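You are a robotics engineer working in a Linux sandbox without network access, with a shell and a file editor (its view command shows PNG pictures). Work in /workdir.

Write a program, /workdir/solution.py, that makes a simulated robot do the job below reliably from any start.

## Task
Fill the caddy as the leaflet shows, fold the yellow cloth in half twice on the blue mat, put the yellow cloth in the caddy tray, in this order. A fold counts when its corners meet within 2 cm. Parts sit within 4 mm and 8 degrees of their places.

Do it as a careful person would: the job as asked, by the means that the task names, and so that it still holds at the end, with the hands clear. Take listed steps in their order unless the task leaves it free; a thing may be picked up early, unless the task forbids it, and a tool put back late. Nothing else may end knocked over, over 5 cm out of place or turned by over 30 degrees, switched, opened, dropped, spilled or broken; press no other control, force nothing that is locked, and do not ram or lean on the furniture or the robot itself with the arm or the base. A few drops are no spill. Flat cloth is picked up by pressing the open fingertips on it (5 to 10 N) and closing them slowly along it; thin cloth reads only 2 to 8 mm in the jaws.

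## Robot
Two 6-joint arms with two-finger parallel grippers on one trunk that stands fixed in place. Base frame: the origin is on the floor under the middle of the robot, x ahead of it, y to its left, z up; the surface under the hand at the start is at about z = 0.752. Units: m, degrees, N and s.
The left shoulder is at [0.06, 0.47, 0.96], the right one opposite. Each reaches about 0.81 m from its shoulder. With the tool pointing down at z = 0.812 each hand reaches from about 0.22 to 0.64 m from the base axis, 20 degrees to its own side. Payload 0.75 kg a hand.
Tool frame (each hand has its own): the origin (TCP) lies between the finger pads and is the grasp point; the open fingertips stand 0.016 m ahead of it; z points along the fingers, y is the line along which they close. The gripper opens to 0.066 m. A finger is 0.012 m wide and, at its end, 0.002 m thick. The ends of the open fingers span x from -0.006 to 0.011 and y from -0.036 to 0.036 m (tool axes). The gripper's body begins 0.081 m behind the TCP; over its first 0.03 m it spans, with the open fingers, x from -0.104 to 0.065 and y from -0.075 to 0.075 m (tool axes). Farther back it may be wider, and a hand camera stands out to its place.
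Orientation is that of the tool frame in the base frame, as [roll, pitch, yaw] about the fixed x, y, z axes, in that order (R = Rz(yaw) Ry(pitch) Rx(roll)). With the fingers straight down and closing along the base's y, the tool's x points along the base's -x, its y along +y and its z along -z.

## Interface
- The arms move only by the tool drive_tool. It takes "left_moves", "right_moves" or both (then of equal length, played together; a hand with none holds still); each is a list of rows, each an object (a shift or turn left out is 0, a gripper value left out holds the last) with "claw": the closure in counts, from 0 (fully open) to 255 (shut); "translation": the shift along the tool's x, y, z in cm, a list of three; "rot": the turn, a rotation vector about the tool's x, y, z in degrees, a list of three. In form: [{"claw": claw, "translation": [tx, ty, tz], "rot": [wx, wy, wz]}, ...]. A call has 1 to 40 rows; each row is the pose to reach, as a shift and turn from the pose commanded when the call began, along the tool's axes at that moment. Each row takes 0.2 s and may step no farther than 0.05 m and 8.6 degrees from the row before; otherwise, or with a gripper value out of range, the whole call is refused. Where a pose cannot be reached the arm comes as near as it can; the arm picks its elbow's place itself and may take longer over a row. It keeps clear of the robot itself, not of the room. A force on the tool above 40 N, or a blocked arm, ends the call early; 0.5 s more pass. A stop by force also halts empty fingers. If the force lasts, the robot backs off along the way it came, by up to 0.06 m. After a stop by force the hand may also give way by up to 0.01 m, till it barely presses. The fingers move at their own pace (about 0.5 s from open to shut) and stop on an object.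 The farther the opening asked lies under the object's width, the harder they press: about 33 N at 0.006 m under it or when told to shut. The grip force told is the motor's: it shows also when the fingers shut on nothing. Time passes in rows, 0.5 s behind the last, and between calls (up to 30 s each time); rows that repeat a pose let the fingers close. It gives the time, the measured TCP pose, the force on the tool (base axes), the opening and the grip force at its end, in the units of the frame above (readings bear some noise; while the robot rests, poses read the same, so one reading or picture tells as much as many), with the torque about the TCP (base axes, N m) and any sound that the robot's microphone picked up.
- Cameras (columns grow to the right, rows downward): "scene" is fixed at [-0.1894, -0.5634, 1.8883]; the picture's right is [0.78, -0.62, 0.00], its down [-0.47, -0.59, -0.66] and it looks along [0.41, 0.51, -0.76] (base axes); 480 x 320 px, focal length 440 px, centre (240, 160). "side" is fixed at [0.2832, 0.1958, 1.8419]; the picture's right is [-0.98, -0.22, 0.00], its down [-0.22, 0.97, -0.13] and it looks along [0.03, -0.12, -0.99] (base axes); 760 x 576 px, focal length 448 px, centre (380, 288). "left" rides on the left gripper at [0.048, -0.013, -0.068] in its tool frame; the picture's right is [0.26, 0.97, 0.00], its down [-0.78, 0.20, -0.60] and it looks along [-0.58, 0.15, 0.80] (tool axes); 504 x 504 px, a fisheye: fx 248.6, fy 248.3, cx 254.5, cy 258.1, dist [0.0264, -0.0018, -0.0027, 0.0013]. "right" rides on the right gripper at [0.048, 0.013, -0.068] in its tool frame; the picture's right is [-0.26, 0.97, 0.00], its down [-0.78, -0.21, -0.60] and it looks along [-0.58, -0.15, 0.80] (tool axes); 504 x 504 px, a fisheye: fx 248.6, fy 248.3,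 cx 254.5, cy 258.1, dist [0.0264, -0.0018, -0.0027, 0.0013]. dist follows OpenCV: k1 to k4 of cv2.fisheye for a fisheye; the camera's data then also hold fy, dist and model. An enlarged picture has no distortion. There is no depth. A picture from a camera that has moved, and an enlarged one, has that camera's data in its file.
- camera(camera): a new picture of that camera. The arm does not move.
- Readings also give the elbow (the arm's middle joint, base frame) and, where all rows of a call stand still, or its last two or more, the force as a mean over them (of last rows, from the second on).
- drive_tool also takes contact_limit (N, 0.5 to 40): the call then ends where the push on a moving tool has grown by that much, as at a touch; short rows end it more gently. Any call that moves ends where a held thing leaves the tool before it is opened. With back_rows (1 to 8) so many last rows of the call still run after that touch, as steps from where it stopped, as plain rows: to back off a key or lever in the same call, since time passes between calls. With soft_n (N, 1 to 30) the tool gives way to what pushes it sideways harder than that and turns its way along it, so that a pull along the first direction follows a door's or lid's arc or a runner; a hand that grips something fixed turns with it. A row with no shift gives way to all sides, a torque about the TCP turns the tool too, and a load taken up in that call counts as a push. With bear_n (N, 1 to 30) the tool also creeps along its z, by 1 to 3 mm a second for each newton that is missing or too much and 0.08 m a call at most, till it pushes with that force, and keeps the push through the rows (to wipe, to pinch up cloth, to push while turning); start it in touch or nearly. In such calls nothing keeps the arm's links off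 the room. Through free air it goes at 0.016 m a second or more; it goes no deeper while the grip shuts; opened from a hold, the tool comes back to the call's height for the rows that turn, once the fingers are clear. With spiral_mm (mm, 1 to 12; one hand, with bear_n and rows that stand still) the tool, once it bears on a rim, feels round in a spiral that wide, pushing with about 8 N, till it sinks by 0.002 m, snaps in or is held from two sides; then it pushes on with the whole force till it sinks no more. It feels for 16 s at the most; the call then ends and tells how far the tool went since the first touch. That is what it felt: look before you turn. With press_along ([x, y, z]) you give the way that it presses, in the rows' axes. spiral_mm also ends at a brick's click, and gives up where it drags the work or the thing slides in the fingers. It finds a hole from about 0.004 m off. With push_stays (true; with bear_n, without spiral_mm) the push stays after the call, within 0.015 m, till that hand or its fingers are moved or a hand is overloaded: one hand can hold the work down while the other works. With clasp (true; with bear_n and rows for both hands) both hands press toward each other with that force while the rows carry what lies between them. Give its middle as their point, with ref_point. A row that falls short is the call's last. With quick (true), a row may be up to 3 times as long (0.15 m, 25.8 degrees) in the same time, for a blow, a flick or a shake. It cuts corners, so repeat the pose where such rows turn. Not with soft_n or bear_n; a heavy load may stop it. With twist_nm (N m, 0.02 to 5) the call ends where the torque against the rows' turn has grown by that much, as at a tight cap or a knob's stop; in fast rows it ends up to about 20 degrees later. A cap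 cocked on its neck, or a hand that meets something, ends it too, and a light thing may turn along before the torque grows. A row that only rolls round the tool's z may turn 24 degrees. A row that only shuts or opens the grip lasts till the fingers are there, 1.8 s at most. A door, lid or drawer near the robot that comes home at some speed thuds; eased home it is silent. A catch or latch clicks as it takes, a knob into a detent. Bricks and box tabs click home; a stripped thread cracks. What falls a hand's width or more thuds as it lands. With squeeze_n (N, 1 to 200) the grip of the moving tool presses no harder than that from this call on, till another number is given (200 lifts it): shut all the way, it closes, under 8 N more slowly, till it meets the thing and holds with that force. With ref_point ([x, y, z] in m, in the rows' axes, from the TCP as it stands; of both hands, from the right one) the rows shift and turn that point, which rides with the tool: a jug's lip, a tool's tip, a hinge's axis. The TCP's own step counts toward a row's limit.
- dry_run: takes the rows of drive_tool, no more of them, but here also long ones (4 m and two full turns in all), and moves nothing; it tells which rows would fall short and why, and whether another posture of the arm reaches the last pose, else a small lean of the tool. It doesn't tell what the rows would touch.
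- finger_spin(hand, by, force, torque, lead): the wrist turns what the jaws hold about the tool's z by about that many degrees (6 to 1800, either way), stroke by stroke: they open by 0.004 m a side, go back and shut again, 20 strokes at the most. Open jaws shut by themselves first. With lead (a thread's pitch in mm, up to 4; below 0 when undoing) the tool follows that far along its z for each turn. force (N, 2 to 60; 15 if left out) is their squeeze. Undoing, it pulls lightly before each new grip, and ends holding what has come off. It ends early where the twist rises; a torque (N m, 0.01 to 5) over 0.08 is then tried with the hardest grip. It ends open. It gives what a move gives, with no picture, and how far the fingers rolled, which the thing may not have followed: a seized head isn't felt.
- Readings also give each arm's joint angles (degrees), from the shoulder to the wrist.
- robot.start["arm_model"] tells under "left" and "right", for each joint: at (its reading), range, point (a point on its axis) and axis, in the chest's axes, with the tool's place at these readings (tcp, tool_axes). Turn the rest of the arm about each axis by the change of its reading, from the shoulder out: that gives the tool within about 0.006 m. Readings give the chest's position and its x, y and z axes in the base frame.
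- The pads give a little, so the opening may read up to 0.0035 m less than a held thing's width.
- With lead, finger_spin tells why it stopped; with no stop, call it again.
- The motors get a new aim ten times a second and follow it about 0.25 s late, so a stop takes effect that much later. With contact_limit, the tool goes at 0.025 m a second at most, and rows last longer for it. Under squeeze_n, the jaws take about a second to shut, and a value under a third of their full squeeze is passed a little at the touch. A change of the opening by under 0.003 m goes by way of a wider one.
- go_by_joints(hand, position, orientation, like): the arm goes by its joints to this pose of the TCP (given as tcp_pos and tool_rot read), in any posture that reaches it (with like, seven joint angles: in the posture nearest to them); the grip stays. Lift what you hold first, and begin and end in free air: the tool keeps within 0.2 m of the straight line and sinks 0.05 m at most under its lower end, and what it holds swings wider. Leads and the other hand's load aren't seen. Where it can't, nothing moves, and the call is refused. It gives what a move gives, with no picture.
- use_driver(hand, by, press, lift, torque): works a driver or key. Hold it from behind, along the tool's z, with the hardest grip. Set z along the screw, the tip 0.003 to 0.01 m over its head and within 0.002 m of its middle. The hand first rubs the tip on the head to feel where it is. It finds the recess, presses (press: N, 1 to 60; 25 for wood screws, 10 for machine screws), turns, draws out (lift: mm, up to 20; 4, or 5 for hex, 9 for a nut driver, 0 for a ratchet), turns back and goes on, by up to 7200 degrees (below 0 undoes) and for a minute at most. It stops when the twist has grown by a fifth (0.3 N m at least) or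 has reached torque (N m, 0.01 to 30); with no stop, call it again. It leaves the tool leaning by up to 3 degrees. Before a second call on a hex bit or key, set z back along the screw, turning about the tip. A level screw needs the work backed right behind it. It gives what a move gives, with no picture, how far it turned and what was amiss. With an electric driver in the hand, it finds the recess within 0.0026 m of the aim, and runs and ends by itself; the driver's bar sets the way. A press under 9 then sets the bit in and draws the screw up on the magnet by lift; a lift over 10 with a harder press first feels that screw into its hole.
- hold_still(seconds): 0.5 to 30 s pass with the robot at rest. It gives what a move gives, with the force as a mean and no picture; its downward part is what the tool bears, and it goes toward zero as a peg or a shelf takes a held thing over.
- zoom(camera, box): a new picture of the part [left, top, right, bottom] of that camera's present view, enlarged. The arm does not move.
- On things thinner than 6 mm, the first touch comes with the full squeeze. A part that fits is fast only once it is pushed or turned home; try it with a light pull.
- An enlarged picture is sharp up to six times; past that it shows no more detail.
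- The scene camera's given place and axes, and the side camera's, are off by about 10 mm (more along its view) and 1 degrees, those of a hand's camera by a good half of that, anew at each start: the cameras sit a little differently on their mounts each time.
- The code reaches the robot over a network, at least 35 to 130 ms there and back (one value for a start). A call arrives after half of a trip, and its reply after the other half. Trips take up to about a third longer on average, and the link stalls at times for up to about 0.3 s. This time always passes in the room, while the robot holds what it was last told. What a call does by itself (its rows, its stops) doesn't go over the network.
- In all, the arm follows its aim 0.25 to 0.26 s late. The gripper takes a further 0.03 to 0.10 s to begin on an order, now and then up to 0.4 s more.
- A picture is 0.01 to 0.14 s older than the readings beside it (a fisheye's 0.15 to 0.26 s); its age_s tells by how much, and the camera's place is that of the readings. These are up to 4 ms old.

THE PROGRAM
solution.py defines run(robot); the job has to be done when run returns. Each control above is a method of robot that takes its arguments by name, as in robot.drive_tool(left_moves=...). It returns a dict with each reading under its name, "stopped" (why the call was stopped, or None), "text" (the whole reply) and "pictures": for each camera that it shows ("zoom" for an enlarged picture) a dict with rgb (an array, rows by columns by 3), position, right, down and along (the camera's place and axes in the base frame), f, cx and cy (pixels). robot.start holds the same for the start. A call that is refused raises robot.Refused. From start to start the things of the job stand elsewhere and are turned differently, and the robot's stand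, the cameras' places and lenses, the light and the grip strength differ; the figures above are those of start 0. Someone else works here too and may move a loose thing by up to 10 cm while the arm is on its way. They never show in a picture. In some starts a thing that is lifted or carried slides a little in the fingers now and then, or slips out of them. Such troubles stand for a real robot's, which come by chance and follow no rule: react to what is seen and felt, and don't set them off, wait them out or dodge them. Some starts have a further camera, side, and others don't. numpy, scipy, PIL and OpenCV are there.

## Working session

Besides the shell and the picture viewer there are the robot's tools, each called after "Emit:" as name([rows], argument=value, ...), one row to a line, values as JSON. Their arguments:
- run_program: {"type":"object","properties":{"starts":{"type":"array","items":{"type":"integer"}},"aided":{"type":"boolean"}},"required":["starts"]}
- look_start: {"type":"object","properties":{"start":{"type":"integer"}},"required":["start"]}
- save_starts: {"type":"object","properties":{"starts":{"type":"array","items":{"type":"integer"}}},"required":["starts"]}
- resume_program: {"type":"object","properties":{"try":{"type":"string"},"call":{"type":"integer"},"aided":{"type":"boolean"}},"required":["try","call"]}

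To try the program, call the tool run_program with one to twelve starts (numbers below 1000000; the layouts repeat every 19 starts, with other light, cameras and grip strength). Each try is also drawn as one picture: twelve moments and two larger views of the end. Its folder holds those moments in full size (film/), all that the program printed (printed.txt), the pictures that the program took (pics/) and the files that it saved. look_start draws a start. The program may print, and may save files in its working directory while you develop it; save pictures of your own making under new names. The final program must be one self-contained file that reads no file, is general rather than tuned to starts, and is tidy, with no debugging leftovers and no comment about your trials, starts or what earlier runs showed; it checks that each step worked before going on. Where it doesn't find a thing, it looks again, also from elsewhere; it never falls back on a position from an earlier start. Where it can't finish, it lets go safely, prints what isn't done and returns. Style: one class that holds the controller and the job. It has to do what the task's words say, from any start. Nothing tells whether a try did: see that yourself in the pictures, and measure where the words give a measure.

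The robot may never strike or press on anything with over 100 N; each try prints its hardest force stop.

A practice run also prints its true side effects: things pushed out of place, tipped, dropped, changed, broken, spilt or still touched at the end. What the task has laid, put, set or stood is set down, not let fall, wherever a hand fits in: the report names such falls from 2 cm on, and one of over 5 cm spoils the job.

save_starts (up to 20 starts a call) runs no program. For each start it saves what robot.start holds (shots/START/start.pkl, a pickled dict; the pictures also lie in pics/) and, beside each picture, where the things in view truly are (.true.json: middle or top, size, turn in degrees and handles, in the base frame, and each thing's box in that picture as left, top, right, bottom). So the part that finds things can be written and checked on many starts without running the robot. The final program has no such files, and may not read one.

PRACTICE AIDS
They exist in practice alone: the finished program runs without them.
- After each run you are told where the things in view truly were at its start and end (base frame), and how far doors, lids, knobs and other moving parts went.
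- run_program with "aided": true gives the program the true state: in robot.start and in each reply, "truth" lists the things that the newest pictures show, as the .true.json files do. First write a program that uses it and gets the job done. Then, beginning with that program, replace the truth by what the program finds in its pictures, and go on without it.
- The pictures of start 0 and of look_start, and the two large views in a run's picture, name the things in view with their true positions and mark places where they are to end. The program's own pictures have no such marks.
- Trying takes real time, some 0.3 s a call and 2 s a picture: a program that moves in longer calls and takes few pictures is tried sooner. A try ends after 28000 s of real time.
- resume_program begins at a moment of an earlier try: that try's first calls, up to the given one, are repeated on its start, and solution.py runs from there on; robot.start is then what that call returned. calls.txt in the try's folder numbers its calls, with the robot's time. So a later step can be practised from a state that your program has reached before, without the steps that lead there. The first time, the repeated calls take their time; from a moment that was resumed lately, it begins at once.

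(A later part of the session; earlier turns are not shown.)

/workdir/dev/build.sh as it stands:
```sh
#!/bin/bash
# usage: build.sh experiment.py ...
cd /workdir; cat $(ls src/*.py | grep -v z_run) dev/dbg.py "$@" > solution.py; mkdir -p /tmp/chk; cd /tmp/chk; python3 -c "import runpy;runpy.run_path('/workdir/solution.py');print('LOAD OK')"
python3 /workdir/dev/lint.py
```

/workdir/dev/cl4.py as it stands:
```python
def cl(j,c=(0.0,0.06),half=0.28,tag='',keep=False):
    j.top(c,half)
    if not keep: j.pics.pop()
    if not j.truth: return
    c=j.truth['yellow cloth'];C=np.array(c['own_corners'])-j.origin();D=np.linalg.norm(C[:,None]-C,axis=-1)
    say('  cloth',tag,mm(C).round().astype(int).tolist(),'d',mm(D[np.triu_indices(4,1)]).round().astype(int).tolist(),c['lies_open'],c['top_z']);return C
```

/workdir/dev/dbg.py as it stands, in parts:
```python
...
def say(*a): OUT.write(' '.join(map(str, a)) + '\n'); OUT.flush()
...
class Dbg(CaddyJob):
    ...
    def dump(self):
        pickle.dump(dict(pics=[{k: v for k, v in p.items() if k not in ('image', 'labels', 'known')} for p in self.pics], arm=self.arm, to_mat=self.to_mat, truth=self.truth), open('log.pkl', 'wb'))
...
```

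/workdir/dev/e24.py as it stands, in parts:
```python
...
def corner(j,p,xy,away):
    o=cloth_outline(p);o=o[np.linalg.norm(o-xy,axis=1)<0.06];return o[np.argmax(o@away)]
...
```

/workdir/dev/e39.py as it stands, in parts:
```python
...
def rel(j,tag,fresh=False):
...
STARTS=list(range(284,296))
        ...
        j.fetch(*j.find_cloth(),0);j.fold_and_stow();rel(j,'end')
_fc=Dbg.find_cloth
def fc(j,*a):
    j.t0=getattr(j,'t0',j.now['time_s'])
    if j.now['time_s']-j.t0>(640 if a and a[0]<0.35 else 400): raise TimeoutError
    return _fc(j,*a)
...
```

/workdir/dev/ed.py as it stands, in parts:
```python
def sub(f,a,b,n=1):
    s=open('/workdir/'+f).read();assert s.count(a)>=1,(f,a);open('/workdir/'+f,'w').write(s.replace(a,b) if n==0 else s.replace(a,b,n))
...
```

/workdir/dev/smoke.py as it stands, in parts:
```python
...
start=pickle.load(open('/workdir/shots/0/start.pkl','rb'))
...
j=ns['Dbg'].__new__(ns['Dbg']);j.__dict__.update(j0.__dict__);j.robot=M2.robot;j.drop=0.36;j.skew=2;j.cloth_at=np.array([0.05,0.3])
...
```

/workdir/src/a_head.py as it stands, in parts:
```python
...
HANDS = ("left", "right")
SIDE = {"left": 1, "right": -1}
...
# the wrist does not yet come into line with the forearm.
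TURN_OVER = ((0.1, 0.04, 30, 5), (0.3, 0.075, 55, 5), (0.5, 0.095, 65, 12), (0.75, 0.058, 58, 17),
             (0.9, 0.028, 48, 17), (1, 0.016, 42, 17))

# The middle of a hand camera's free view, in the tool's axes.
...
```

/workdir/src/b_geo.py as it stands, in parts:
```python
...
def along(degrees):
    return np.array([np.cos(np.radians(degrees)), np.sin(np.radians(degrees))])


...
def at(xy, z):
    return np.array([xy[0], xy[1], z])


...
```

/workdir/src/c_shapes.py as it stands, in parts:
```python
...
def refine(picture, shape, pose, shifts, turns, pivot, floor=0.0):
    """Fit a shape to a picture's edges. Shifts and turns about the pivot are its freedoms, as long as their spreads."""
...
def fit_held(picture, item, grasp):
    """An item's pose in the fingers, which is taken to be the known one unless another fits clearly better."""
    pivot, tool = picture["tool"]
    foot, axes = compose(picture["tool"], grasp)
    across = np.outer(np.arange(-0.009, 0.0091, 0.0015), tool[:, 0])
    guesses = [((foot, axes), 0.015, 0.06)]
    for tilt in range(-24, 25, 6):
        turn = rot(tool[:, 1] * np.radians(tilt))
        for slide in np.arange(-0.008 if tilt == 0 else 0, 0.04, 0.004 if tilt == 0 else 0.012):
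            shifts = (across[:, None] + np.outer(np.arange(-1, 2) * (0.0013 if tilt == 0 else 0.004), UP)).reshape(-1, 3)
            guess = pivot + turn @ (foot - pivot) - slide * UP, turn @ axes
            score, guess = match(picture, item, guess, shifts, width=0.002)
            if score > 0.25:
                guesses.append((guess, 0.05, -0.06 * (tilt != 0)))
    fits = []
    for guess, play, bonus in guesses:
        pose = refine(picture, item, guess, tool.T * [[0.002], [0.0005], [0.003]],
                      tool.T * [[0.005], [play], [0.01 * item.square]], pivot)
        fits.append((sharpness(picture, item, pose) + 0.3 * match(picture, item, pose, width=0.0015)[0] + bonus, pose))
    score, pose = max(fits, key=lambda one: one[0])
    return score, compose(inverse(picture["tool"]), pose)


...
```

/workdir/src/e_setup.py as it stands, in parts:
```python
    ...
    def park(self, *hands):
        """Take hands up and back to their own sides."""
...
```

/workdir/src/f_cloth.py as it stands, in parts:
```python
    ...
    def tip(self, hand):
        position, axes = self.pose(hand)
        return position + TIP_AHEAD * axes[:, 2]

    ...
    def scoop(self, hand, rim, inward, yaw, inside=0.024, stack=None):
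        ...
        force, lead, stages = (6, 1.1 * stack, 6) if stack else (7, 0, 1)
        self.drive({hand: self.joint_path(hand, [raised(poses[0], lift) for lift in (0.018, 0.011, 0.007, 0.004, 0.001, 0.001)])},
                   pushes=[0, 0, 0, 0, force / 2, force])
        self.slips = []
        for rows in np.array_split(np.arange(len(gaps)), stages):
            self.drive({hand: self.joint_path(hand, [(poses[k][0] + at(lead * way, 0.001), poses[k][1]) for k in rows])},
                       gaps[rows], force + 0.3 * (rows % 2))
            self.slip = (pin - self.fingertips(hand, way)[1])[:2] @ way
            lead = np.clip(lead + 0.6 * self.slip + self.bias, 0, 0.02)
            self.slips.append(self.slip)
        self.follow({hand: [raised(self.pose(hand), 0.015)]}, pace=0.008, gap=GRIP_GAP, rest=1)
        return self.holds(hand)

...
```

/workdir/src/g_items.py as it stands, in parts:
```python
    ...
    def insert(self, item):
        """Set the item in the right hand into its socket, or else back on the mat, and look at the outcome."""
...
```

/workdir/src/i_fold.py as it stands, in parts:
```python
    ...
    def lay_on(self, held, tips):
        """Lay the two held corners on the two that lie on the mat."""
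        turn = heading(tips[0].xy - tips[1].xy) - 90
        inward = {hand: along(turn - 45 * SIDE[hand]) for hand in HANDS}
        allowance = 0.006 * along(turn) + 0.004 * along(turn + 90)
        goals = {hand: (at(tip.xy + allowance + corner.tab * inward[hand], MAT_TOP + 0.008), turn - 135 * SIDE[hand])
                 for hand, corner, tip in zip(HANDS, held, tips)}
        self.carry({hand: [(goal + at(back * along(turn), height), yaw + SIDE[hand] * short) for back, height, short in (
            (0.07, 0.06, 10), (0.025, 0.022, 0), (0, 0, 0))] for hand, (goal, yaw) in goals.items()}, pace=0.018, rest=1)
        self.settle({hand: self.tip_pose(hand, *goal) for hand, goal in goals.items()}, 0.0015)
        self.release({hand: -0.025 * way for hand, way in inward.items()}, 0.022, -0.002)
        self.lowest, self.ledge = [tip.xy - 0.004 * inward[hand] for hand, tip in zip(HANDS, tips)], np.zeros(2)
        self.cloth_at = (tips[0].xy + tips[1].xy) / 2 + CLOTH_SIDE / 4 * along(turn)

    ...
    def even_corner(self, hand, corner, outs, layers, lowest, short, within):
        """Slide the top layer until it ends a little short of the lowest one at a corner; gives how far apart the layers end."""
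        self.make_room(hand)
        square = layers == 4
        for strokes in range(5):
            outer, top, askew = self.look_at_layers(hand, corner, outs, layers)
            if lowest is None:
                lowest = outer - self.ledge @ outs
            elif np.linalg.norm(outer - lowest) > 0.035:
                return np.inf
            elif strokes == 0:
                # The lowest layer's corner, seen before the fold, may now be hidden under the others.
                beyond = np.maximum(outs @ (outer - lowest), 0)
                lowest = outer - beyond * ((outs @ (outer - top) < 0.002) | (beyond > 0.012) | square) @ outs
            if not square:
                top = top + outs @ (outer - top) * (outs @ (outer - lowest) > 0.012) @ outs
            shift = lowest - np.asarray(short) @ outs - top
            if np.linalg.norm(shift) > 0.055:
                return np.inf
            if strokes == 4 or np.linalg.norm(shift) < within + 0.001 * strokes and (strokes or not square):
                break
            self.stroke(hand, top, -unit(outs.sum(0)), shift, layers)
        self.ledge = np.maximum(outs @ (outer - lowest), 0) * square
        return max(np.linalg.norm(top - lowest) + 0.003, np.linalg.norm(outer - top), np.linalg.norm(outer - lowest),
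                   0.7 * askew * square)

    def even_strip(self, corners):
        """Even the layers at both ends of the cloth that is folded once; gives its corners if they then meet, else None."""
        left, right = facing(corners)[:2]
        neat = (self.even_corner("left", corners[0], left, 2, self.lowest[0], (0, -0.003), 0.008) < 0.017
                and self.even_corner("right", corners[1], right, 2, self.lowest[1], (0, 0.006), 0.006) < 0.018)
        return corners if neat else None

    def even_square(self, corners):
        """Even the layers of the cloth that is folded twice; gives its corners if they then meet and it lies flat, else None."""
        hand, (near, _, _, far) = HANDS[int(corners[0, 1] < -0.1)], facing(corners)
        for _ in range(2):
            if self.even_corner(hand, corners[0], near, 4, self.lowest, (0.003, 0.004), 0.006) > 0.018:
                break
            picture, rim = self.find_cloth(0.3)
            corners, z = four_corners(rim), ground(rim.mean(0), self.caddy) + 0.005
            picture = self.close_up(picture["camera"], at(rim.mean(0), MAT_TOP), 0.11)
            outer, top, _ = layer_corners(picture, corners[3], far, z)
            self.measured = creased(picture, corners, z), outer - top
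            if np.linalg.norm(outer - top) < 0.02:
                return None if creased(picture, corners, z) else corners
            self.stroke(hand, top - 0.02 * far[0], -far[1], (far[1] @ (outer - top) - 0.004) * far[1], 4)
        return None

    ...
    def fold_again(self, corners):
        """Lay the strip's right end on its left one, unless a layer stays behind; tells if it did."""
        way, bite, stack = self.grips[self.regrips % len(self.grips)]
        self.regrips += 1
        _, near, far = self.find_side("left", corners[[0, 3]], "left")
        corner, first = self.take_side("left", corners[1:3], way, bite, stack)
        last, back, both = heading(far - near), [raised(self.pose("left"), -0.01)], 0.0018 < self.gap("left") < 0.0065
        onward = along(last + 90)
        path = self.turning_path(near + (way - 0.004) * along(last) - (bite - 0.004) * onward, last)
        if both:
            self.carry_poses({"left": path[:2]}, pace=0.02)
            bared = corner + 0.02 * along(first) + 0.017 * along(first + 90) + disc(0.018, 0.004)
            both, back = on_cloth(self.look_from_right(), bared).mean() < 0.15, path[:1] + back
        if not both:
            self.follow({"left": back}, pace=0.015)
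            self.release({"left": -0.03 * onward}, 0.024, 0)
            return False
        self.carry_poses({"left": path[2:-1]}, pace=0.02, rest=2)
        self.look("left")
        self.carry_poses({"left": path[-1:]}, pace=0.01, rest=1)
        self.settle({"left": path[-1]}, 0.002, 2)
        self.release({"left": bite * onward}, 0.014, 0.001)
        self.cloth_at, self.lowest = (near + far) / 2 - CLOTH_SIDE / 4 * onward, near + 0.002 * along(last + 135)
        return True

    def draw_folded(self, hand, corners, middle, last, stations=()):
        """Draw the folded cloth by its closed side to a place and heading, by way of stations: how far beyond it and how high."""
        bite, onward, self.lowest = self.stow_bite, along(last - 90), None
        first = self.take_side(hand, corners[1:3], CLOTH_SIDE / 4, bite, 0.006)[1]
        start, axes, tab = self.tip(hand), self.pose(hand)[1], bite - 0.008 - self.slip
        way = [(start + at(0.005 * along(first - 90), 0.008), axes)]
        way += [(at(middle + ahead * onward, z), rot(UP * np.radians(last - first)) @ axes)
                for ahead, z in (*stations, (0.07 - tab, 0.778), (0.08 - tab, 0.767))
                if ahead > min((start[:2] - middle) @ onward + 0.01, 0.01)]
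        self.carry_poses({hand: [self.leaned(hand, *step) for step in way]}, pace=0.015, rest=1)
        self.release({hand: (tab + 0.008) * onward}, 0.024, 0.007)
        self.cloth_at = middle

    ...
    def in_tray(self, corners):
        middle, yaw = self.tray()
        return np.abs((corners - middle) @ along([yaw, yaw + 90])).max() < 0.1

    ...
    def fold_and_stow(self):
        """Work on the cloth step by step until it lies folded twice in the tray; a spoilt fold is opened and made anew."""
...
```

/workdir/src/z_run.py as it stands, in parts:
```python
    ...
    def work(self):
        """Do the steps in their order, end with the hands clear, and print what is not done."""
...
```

View /workdir/v/a.png

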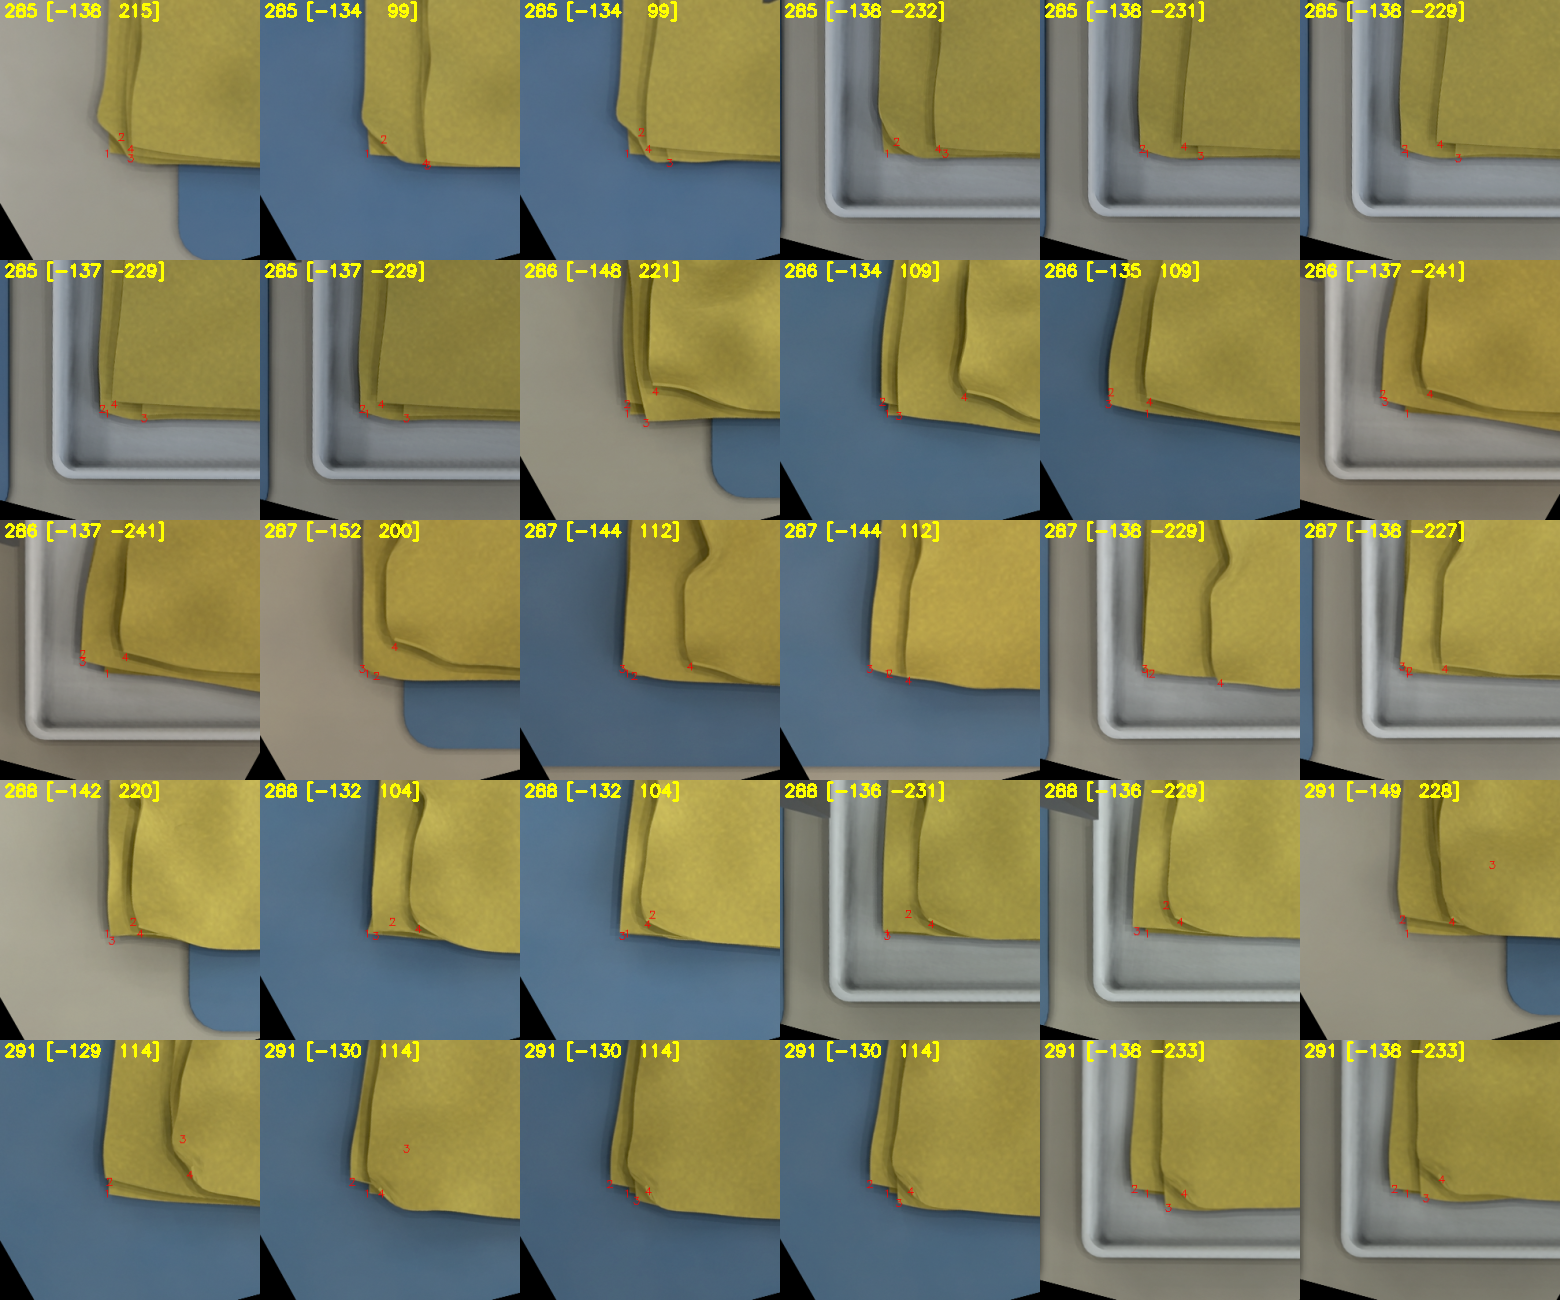

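```bash
cd /workdir && cp -r src old/v12 && python3 - <<'E'
import sys;sys.path.insert(0,'dev')
from ed import sub
sub('src/c_shapes.py','''    guesses = [((foot, axes), 0.015, 0.06)]''','''    guesses = [((foot, axes), 0.015, 1, 0.06), ((foot, axes), 0.05, 5, -0.2)]''')
sub('src/c_shapes.py','''guesses.append((guess, 0.05, -0.06 * (tilt != 0)))''','''guesses.append((guess, 0.05, 1, -0.06 * (tilt != 0)))''')
sub('src/c_shapes.py','''    for guess, play, bonus in guesses:
        pose = refine(picture, item, guess, tool.T * [[0.002], [0.0005], [0.003]],
                      tool.T * [[0.005], [play], [0.01 * item.square]], pivot)''','''    for guess, play, loose, bonus in guesses:
        pose = refine(picture, item, guess, tool.T * [[0.002], [0.0005 * loose], [0.003]],
                      tool.T * [[0.005 * loose], [play], [0.01 * loose * item.square]], pivot)''')
f='src/i_fold.py'
sub(f,'''        allowance = 0.006 * along(turn) + 0.004 * along(turn + 90)
        goals = {hand: (at(tip.xy + allowance + corner.tab''','''        allowance = {hand: (0.004 - 0.002 * SIDE[hand]) * along(turn) + 0.004 * along(turn + 90) for hand in HANDS}
        goals = {hand: (at(tip.xy + allowance[hand] + corner.tab''')
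sub(f,'''            if not square:
                top = top + outs @ (outer - top) * (outs @ (outer - lowest) > 0.012) @ outs
''','''            if not square and strokes:
                lowest = lowest + outs @ (outer - lowest) * (np.abs(outs @ (outer - top) - 0.014) < 0.009) @ outs
            if not square:
                top = top + outs @ (outer - top) * (outs @ (outer - lowest) > 0.012) @ outs
''')
sub(f,'''        return corners if neat else None
''','''        self.lowest = [None, None]
        return corners if neat else None
''')
sub(f,'''        for _ in range(2):
            if self.even_corner(hand, corners[0], near, 4, self.lowest, (0.003, 0.004), 0.006) > 0.018:
                break''','''        # Drawing the cloth into the tray will pull the top layer back, so on the mat it is left a little ahead.
        short, within = ((0.001, -0.002), 0.004) if self.in_tray(corners) else ((0.001, -0.008), 0.005)
        for _ in range(2):
            if self.even_corner(hand, corners[0], near, 4, self.lowest, short, within) > 0.02:
                break''')
sub(f,'''        way, bite, stack = self.grips[self.regrips % len(self.grips)]
        self.regrips += 1''','''        way, bite, stack = STRIP_GRIPS[self.regrips % len(STRIP_GRIPS)]
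        self.regrips += 1''')
sub(f,"- (bite - 0.004) * onward, last)","- (bite - 0.019) * onward, last)")
sub(f,"bite, onward, self.lowest = self.stow_bite, along(last - 90), None","bite, onward, self.lowest, self.ledge = 0.028, along(last - 90), None, self.ledge * (1, 0.4)")
sub('src/f_cloth.py',"0.6 * self.slip + self.bias","0.6 * self.slip + 0.002")
sub('src/a_head.py','''TURN_OVER = ((0.1, 0.04, 30, 5), (0.3, 0.075, 55, 5), (0.5, 0.095, 65, 12), (0.75, 0.058, 58, 17),
             (0.9, 0.028, 48, 17), (1, 0.016, 42, 17))
''','''TURN_OVER = ((0.1, 0.04, 30, 5), (0.3, 0.075, 55, 5), (0.5, 0.095, 65, 12), (0.75, 0.066, 58, 17),
             (0.92, 0.046, 52, 17), (0.985, 0.028, 46, 17), (1, 0.016, 42, 17))

# Ways to take the end of the cloth that is folded once: how far along it, how far inside and how thick it lies.
STRIP_GRIPS = ((0.066, 0.027, 0.0036), (0.07, 0.03, 0.0042), (0.062, 0.03, 0.0036))
''')
s=open('dev/e39.py').read()
a=s.index("STARTS=");b=s.index("_fc=Dbg.find_cloth")
s=s[:a]+"""STARTS=list(range(296,308))
def variants(j):
    global TURN_OVER
    m=re.search(r'start(\\d+)',os.getcwd());n=int(m.group(1));k=STARTS.index(n) if n in STARTS else n%12;Dbg.me=j
    if k%2: TURN_OVER=TURN_OVER[:3]+((.75,.075,58,17),(.94,.056,52,17),(1.01,.034,46,17),(1,.016,42,17))
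    say('VARIANT',n,'steep',k%2)
_fs=Dbg.fold_and_stow
def fs(j):
    j.park(*HANDS)
    if os.path.exists('out.txt') and hasattr(j,'dump'): j.dump();os.rename('log.pkl','items.pkl')
    del j.pics[:];variants(j);cl(j,tag='start');_fs(j)
Dbg.fold_and_stow=fs
def experiment(j):
    if j.placed: j.fold_and_stow()
    else: j.work()
    rel(j,'end')
"""+s[b:]
s=s.replace("(640 if a and a[0]<0.35 else 400)","(660 if a and a[0]<0.35 else 400)")
open('dev/e40.py','w').write(s)
E
sed -n 60,100p src/i_fold.py; cat dev/smoke.py
```

```text
        self.cloth_at = (tips[0].xy + tips[1].xy) / 2 + CLOTH_SIDE / 4 * along(turn)

    def look_at_layers(self, hand, corner, outs, layers):
        """Look closely at a corner of the folded cloth, whose sides face two ways; gives what layer_corners does."""
        middle = corner - 0.018 * outs.sum(0)
        self.look_at(hand, middle, 0.18, 0)
        picture = self.close_up(hand, at(middle, MAT_TOP), 0.07)
        corner = tip_near(picture, corner, outs.sum(0), 0.05).xy
        return layer_corners(picture, corner, outs, ground(corner, self.caddy) + 0.002 * layers)

    def even_corner(self, hand, corner, outs, layers, lowest, short, within):
        """Slide the top layer until it ends a little short of the lowest one at a corner; gives how far apart the layers end."""
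        self.make_room(hand)
        square = layers == 4
        for strokes in range(5):
            outer, top, askew = self.look_at_layers(hand, corner, outs, layers)
            if lowest is None:
                lowest = outer - self.ledge @ outs
            elif np.linalg.norm(outer - lowest) > 0.035:
                return np.inf
            elif strokes == 0:
                # The lowest layer's corner, seen before the fold, may now be hidden under the others.
                beyond = np.maximum(outs @ (outer - lowest), 0)
                lowest = outer - beyond * ((outs @ (outer - top) < 0.002) | (beyond > 0.012) | square) @ outs
            if not square and strokes:
                lowest = lowest + outs @ (outer - lowest) * (np.abs(outs @ (outer - top) - 0.014) < 0.009) @ outs
            if not square:
                top = top + outs @ (outer - top) * (outs @ (outer - lowest) > 0.012) @ outs
            shift = lowest - np.asarray(short) @ outs - top
            if np.linalg.norm(shift) > 0.055:
                return np.inf
            if strokes == 4 or np.linalg.norm(shift) < within + 0.001 * strokes and (strokes or not square):
                break
            self.stroke(hand, top, -unit(outs.sum(0)), shift, layers)
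        self.ledge = np.maximum(outs @ (outer - lowest), 0) * square
        return max(np.linalg.norm(top - lowest) + 0.003, np.linalg.norm(outer - top), np.linalg.norm(outer - lowest),
                   0.7 * askew * square)

    def even_strip(self, corners):
        """Even the layers at both ends of the cloth that is folded once; gives its corners if they then meet, else None."""
        left, right = facing(corners)[:2]
"""exercise the debug wrappers offline: python3 dev/smoke.py cl4.py e27.py"""
import sys,os
from mock2 import *
import mock2
start=pickle.load(open('/workdir/shots/0/start.pkl','rb'))
ns=dict(vars(mock2))
class M3(M2):
    def drive(s,*a,**k):
        r=super().drive(*a,**k);s.now['time_s']=s.t;return r
    def snap(s,camera,box=None):
        if camera in HANDS: return super().snap(camera,box)
        K=four_corners(s.poly) if np.ptp(s.poly[:,1])>0.2 else s.poly[[np.argmax(s.poly@along(135))]*4];K=K[[0,0,1,1]]+[[0,0],[0.012,0],[0,-0.011],[0.002,0.013]]
        s.truth={'blue mat':{'top':[0,0,0]},'yellow cloth':{'own_corners':np.c_[K,[0.753,0.77,0.77,0.754] if np.ptp(s.poly[:,1])>0.2 else [0.753,0.755,0.76,0.77]],'lies_open':0,'top_z':0}}
        return dict(start['pictures'][camera],camera=camera)
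M3.learn_pose=lambda s,p:p.update(edge_fit=1.0)
ns['CaddyJob']=M3
src=''.join(open('/workdir/dev/'+f).read() for f in ['dbg.py']+sys.argv[1:])
j0=M3(np.zeros(2))
os.makedirs('/tmp/chk/x_start114',exist_ok=True);os.chdir('/tmp/chk/x_start114')
exec(src,ns)
j=ns['Dbg'].__new__(ns['Dbg']);j.__dict__.update(j0.__dict__);j.robot=M2.robot;j.drop=0.36;j.skew=2;j.cloth_at=np.array([0.05,0.3])
j.checkpoint=lambda n:None;j.fixed={k:v for k,v in start['pictures'].items() if k not in HANDS}
j.now.update(time_s=0,text='',**{h+k:0 for h in HANDS for k in('_gripper_force','_force')})
j.poly=np.array([[0,0.376],[0.008,0.272],[0.193,0.209],[0.197,0.414]])
if 'final_look' in ns: j.in_socket=lambda *a:True;ns['final_look'](j)
try: ns['experiment'](j)
except TimeoutError: pass
ns['print']('x');j.dump()
sys.stdout.write(open('out.txt').read()[-int(os.environ.get("N",2500)):]);print(j.worst)
# fake robot: the real class up to its first move
import runpy
g=runpy.run_path('/workdir/solution.py')
class R:
    Refused=KeyError
    def drive_tool(s,**k): raise SystemError('first move')
r=R();r.start=start;g['run'](r);sys.stdout.write(open('out.txt').read()[-200:])
```

```bash
cd /workdir && ls runs | tail -3 && ls old | tail -3 && grep -n "STRIP_GRIPS\|self.grips\|self.bias\|stow_bite" src/*.py dev/e40.py | cut -c1-160
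```

```text
049_start293
049_start294
049_start295
v7
v8
v9
src/a_head.py:34:STRIP_GRIPS = ((0.066, 0.027, 0.0036), (0.07, 0.03, 0.0042), (0.062, 0.03, 0.0036))
src/i_fold.py:153:        way, bite, stack = STRIP_GRIPS[self.regrips % len(STRIP_GRIPS)]
dev/e40.py:8:CaddyJob.measured=(None,np.zeros(2));CaddyJob.bias=0.001;CaddyJob.stow_bite=0.024
```

```bash
cd /workdir && (W=1 timeout 300 python3 dev/mock2.py 2>&1 | tail -12 | cut -c1-330) & cd /workdir && dev/build.sh dev/cl4.py dev/e40.py && N=600 timeout 300 python3 dev/smoke.py cl4.py e40.py 2>&1 | tail -16 | cut -c1-250; wait; python3 /tmp/h.py | head -6
```

```text
LOAD OK
attr? work 2088
name? glob 1949
 466.4 stroke right -> [-5, 12] p79
REL raw (12,0,2) (0,-11,7) (2,13,17) max 26
 469.0 shots raw -> 0 p81
SEEN r [0, 0] 0
 469.0 even_corner right -> 3 p81
 471.0 even_square -> (True, np.False_, [0.0, 0.0]) p83
  cloth end [[-138, -236, 753], [-126, -236, 755], [-138, -246, 760], [-136, -222, 770]] d [12, 13, 22, 17, 22, 26] 0 0
REL end (12,0,2) (0,-11,7) (2,13,17) max 26
ERR x
{'step': (0.015, 'fs.fold_and_stow.next_cloth_step.fc.find_cloth.look_at.travel'), 'turn': (2.107, 'fs.fold_and_stow.next_cloth_step.f.fold_once.take_ends.take_tip.look_at.travel'), 'J6': (22.762, 'fs.fold_and_stow.next_cloth_step.f.fold_again'), 'J7
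                                        ~~~~~~~~~~^^^
  File "/workdir/solution.py", line 2088, in experiment
    else: j.work()
          ^^^^^^
AttributeError: 'Dbg' object has no attribute 'work'

   take left 2 -4 tilt 19 yaw -19;   take left 2 -4 tilt 21 yaw -19;   take left 2 -4 tilt 25 yaw -4;   take left 4 -3 tilt 12 yaw -3;drawn left [-0.07  0.02] 387;   take right 4 0 tilt 12 yaw 0;drawn right [-0.07 -0.31] 482;ok f 498 0.058
(0, 0) {'limit': (0.004, 'next_cloth_step.fold_again.take_side.scoop')}
   take left 2 4 tilt 15 yaw 4;   take left 2 4 tilt 17 yaw 4;   take left 2 4 tilt 13 yaw 4;   take left 4 5 tilt 12 yaw 5;drawn left [-0.08  0.02] 358;   take right 4 0 tilt 12 yaw 0;drawn right [-0.07 -0.31] 453;ok f 469 0.058
(0, 0) {'limit': (0.006, 'next_cloth_step.fold_again.take_side.scoop')}
   take left 2 -4 tilt 15 yaw -4;   take left 2 -4 tilt 16 yaw -4;   take left 2 -4 tilt 13 yaw -4;   take left 4 -4 tilt 12 yaw -4;drawn left [-0.07 -0.03] 392;   take right 4 0 tilt 12 yaw 0;drawn right [-0.07 -0.31] 486;ok f 502 0.015
(0, 0.05) {'room': (0.002, 'next_cloth_step.fold_once.lay_down.carry'), 'limit': (0.006, 'next_cloth_step.fold_again.take_side.scoop')}
   take left 2 5 tilt 21 yaw -25;   take left 2 5 tilt 22 yaw -25;   take left 2 5 tilt 20 yaw -25;   take right 4 5 tilt 12 yaw 5;drawn right [-0.07 -0.31] 448;ok f 474 0.07
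(-0.05, -0.05) {'apart': (0.011, 'next_cloth_step.fold_once.stretch.carry'), 'limit': (0.004, 'next_cloth_step.fold_again.take_side.scoop')}
   take left 2 0 tilt 7 yaw 0;   take left 2 0 tilt 9 yaw 0;   take left 2 0 tilt 7 yaw 0;   take left 4 1 tilt 12 yaw 1;drawn left [-0.07  0.  ] 355;   take right 4 0 tilt 12 yaw 0;drawn right [-0.07 -0.31] 450;ok f 466 0.015
(-0.05, 0.05) {'limit': (0.009, 'next_cloth_step.fold_again.take_side.scoop')}
[-0.01 -0.32  0.85] [[-0. -1. -0.]
 [-1.  0.  0.]
 [-0.  0. -1.]] 0.0246
0 0.9605661295754617 [-0.   -0.    0.06] [-0.35  2.42]
3 0.9563853061329113 [-0.   -0.    0.06] [-0.72  2.25]
6 0.7204867996929647 [0.   0.   0.06] [-4.61 -0.01]
```

```bash
cd /workdir && sed -i 's/\$(ls src\/\*.py | grep -v z_run)/src\/*.py/' dev/build.sh && dev/build.sh dev/cl4.py dev/e40.py && N=100 timeout 300 python3 dev/smoke.py cl4.py e40.py 2>&1 | tail -5 | cut -c1-200
```

```text
LOAD OK
name? glob 1969
  File "/workdir/dev/smoke.py", line 35, in drive_tool
    def drive_tool(s,**k): raise SystemError('first move')
                           ^^^^^^^^^^^^^^^^^^^^^^^^^^^^^^^
SystemError: first move
```

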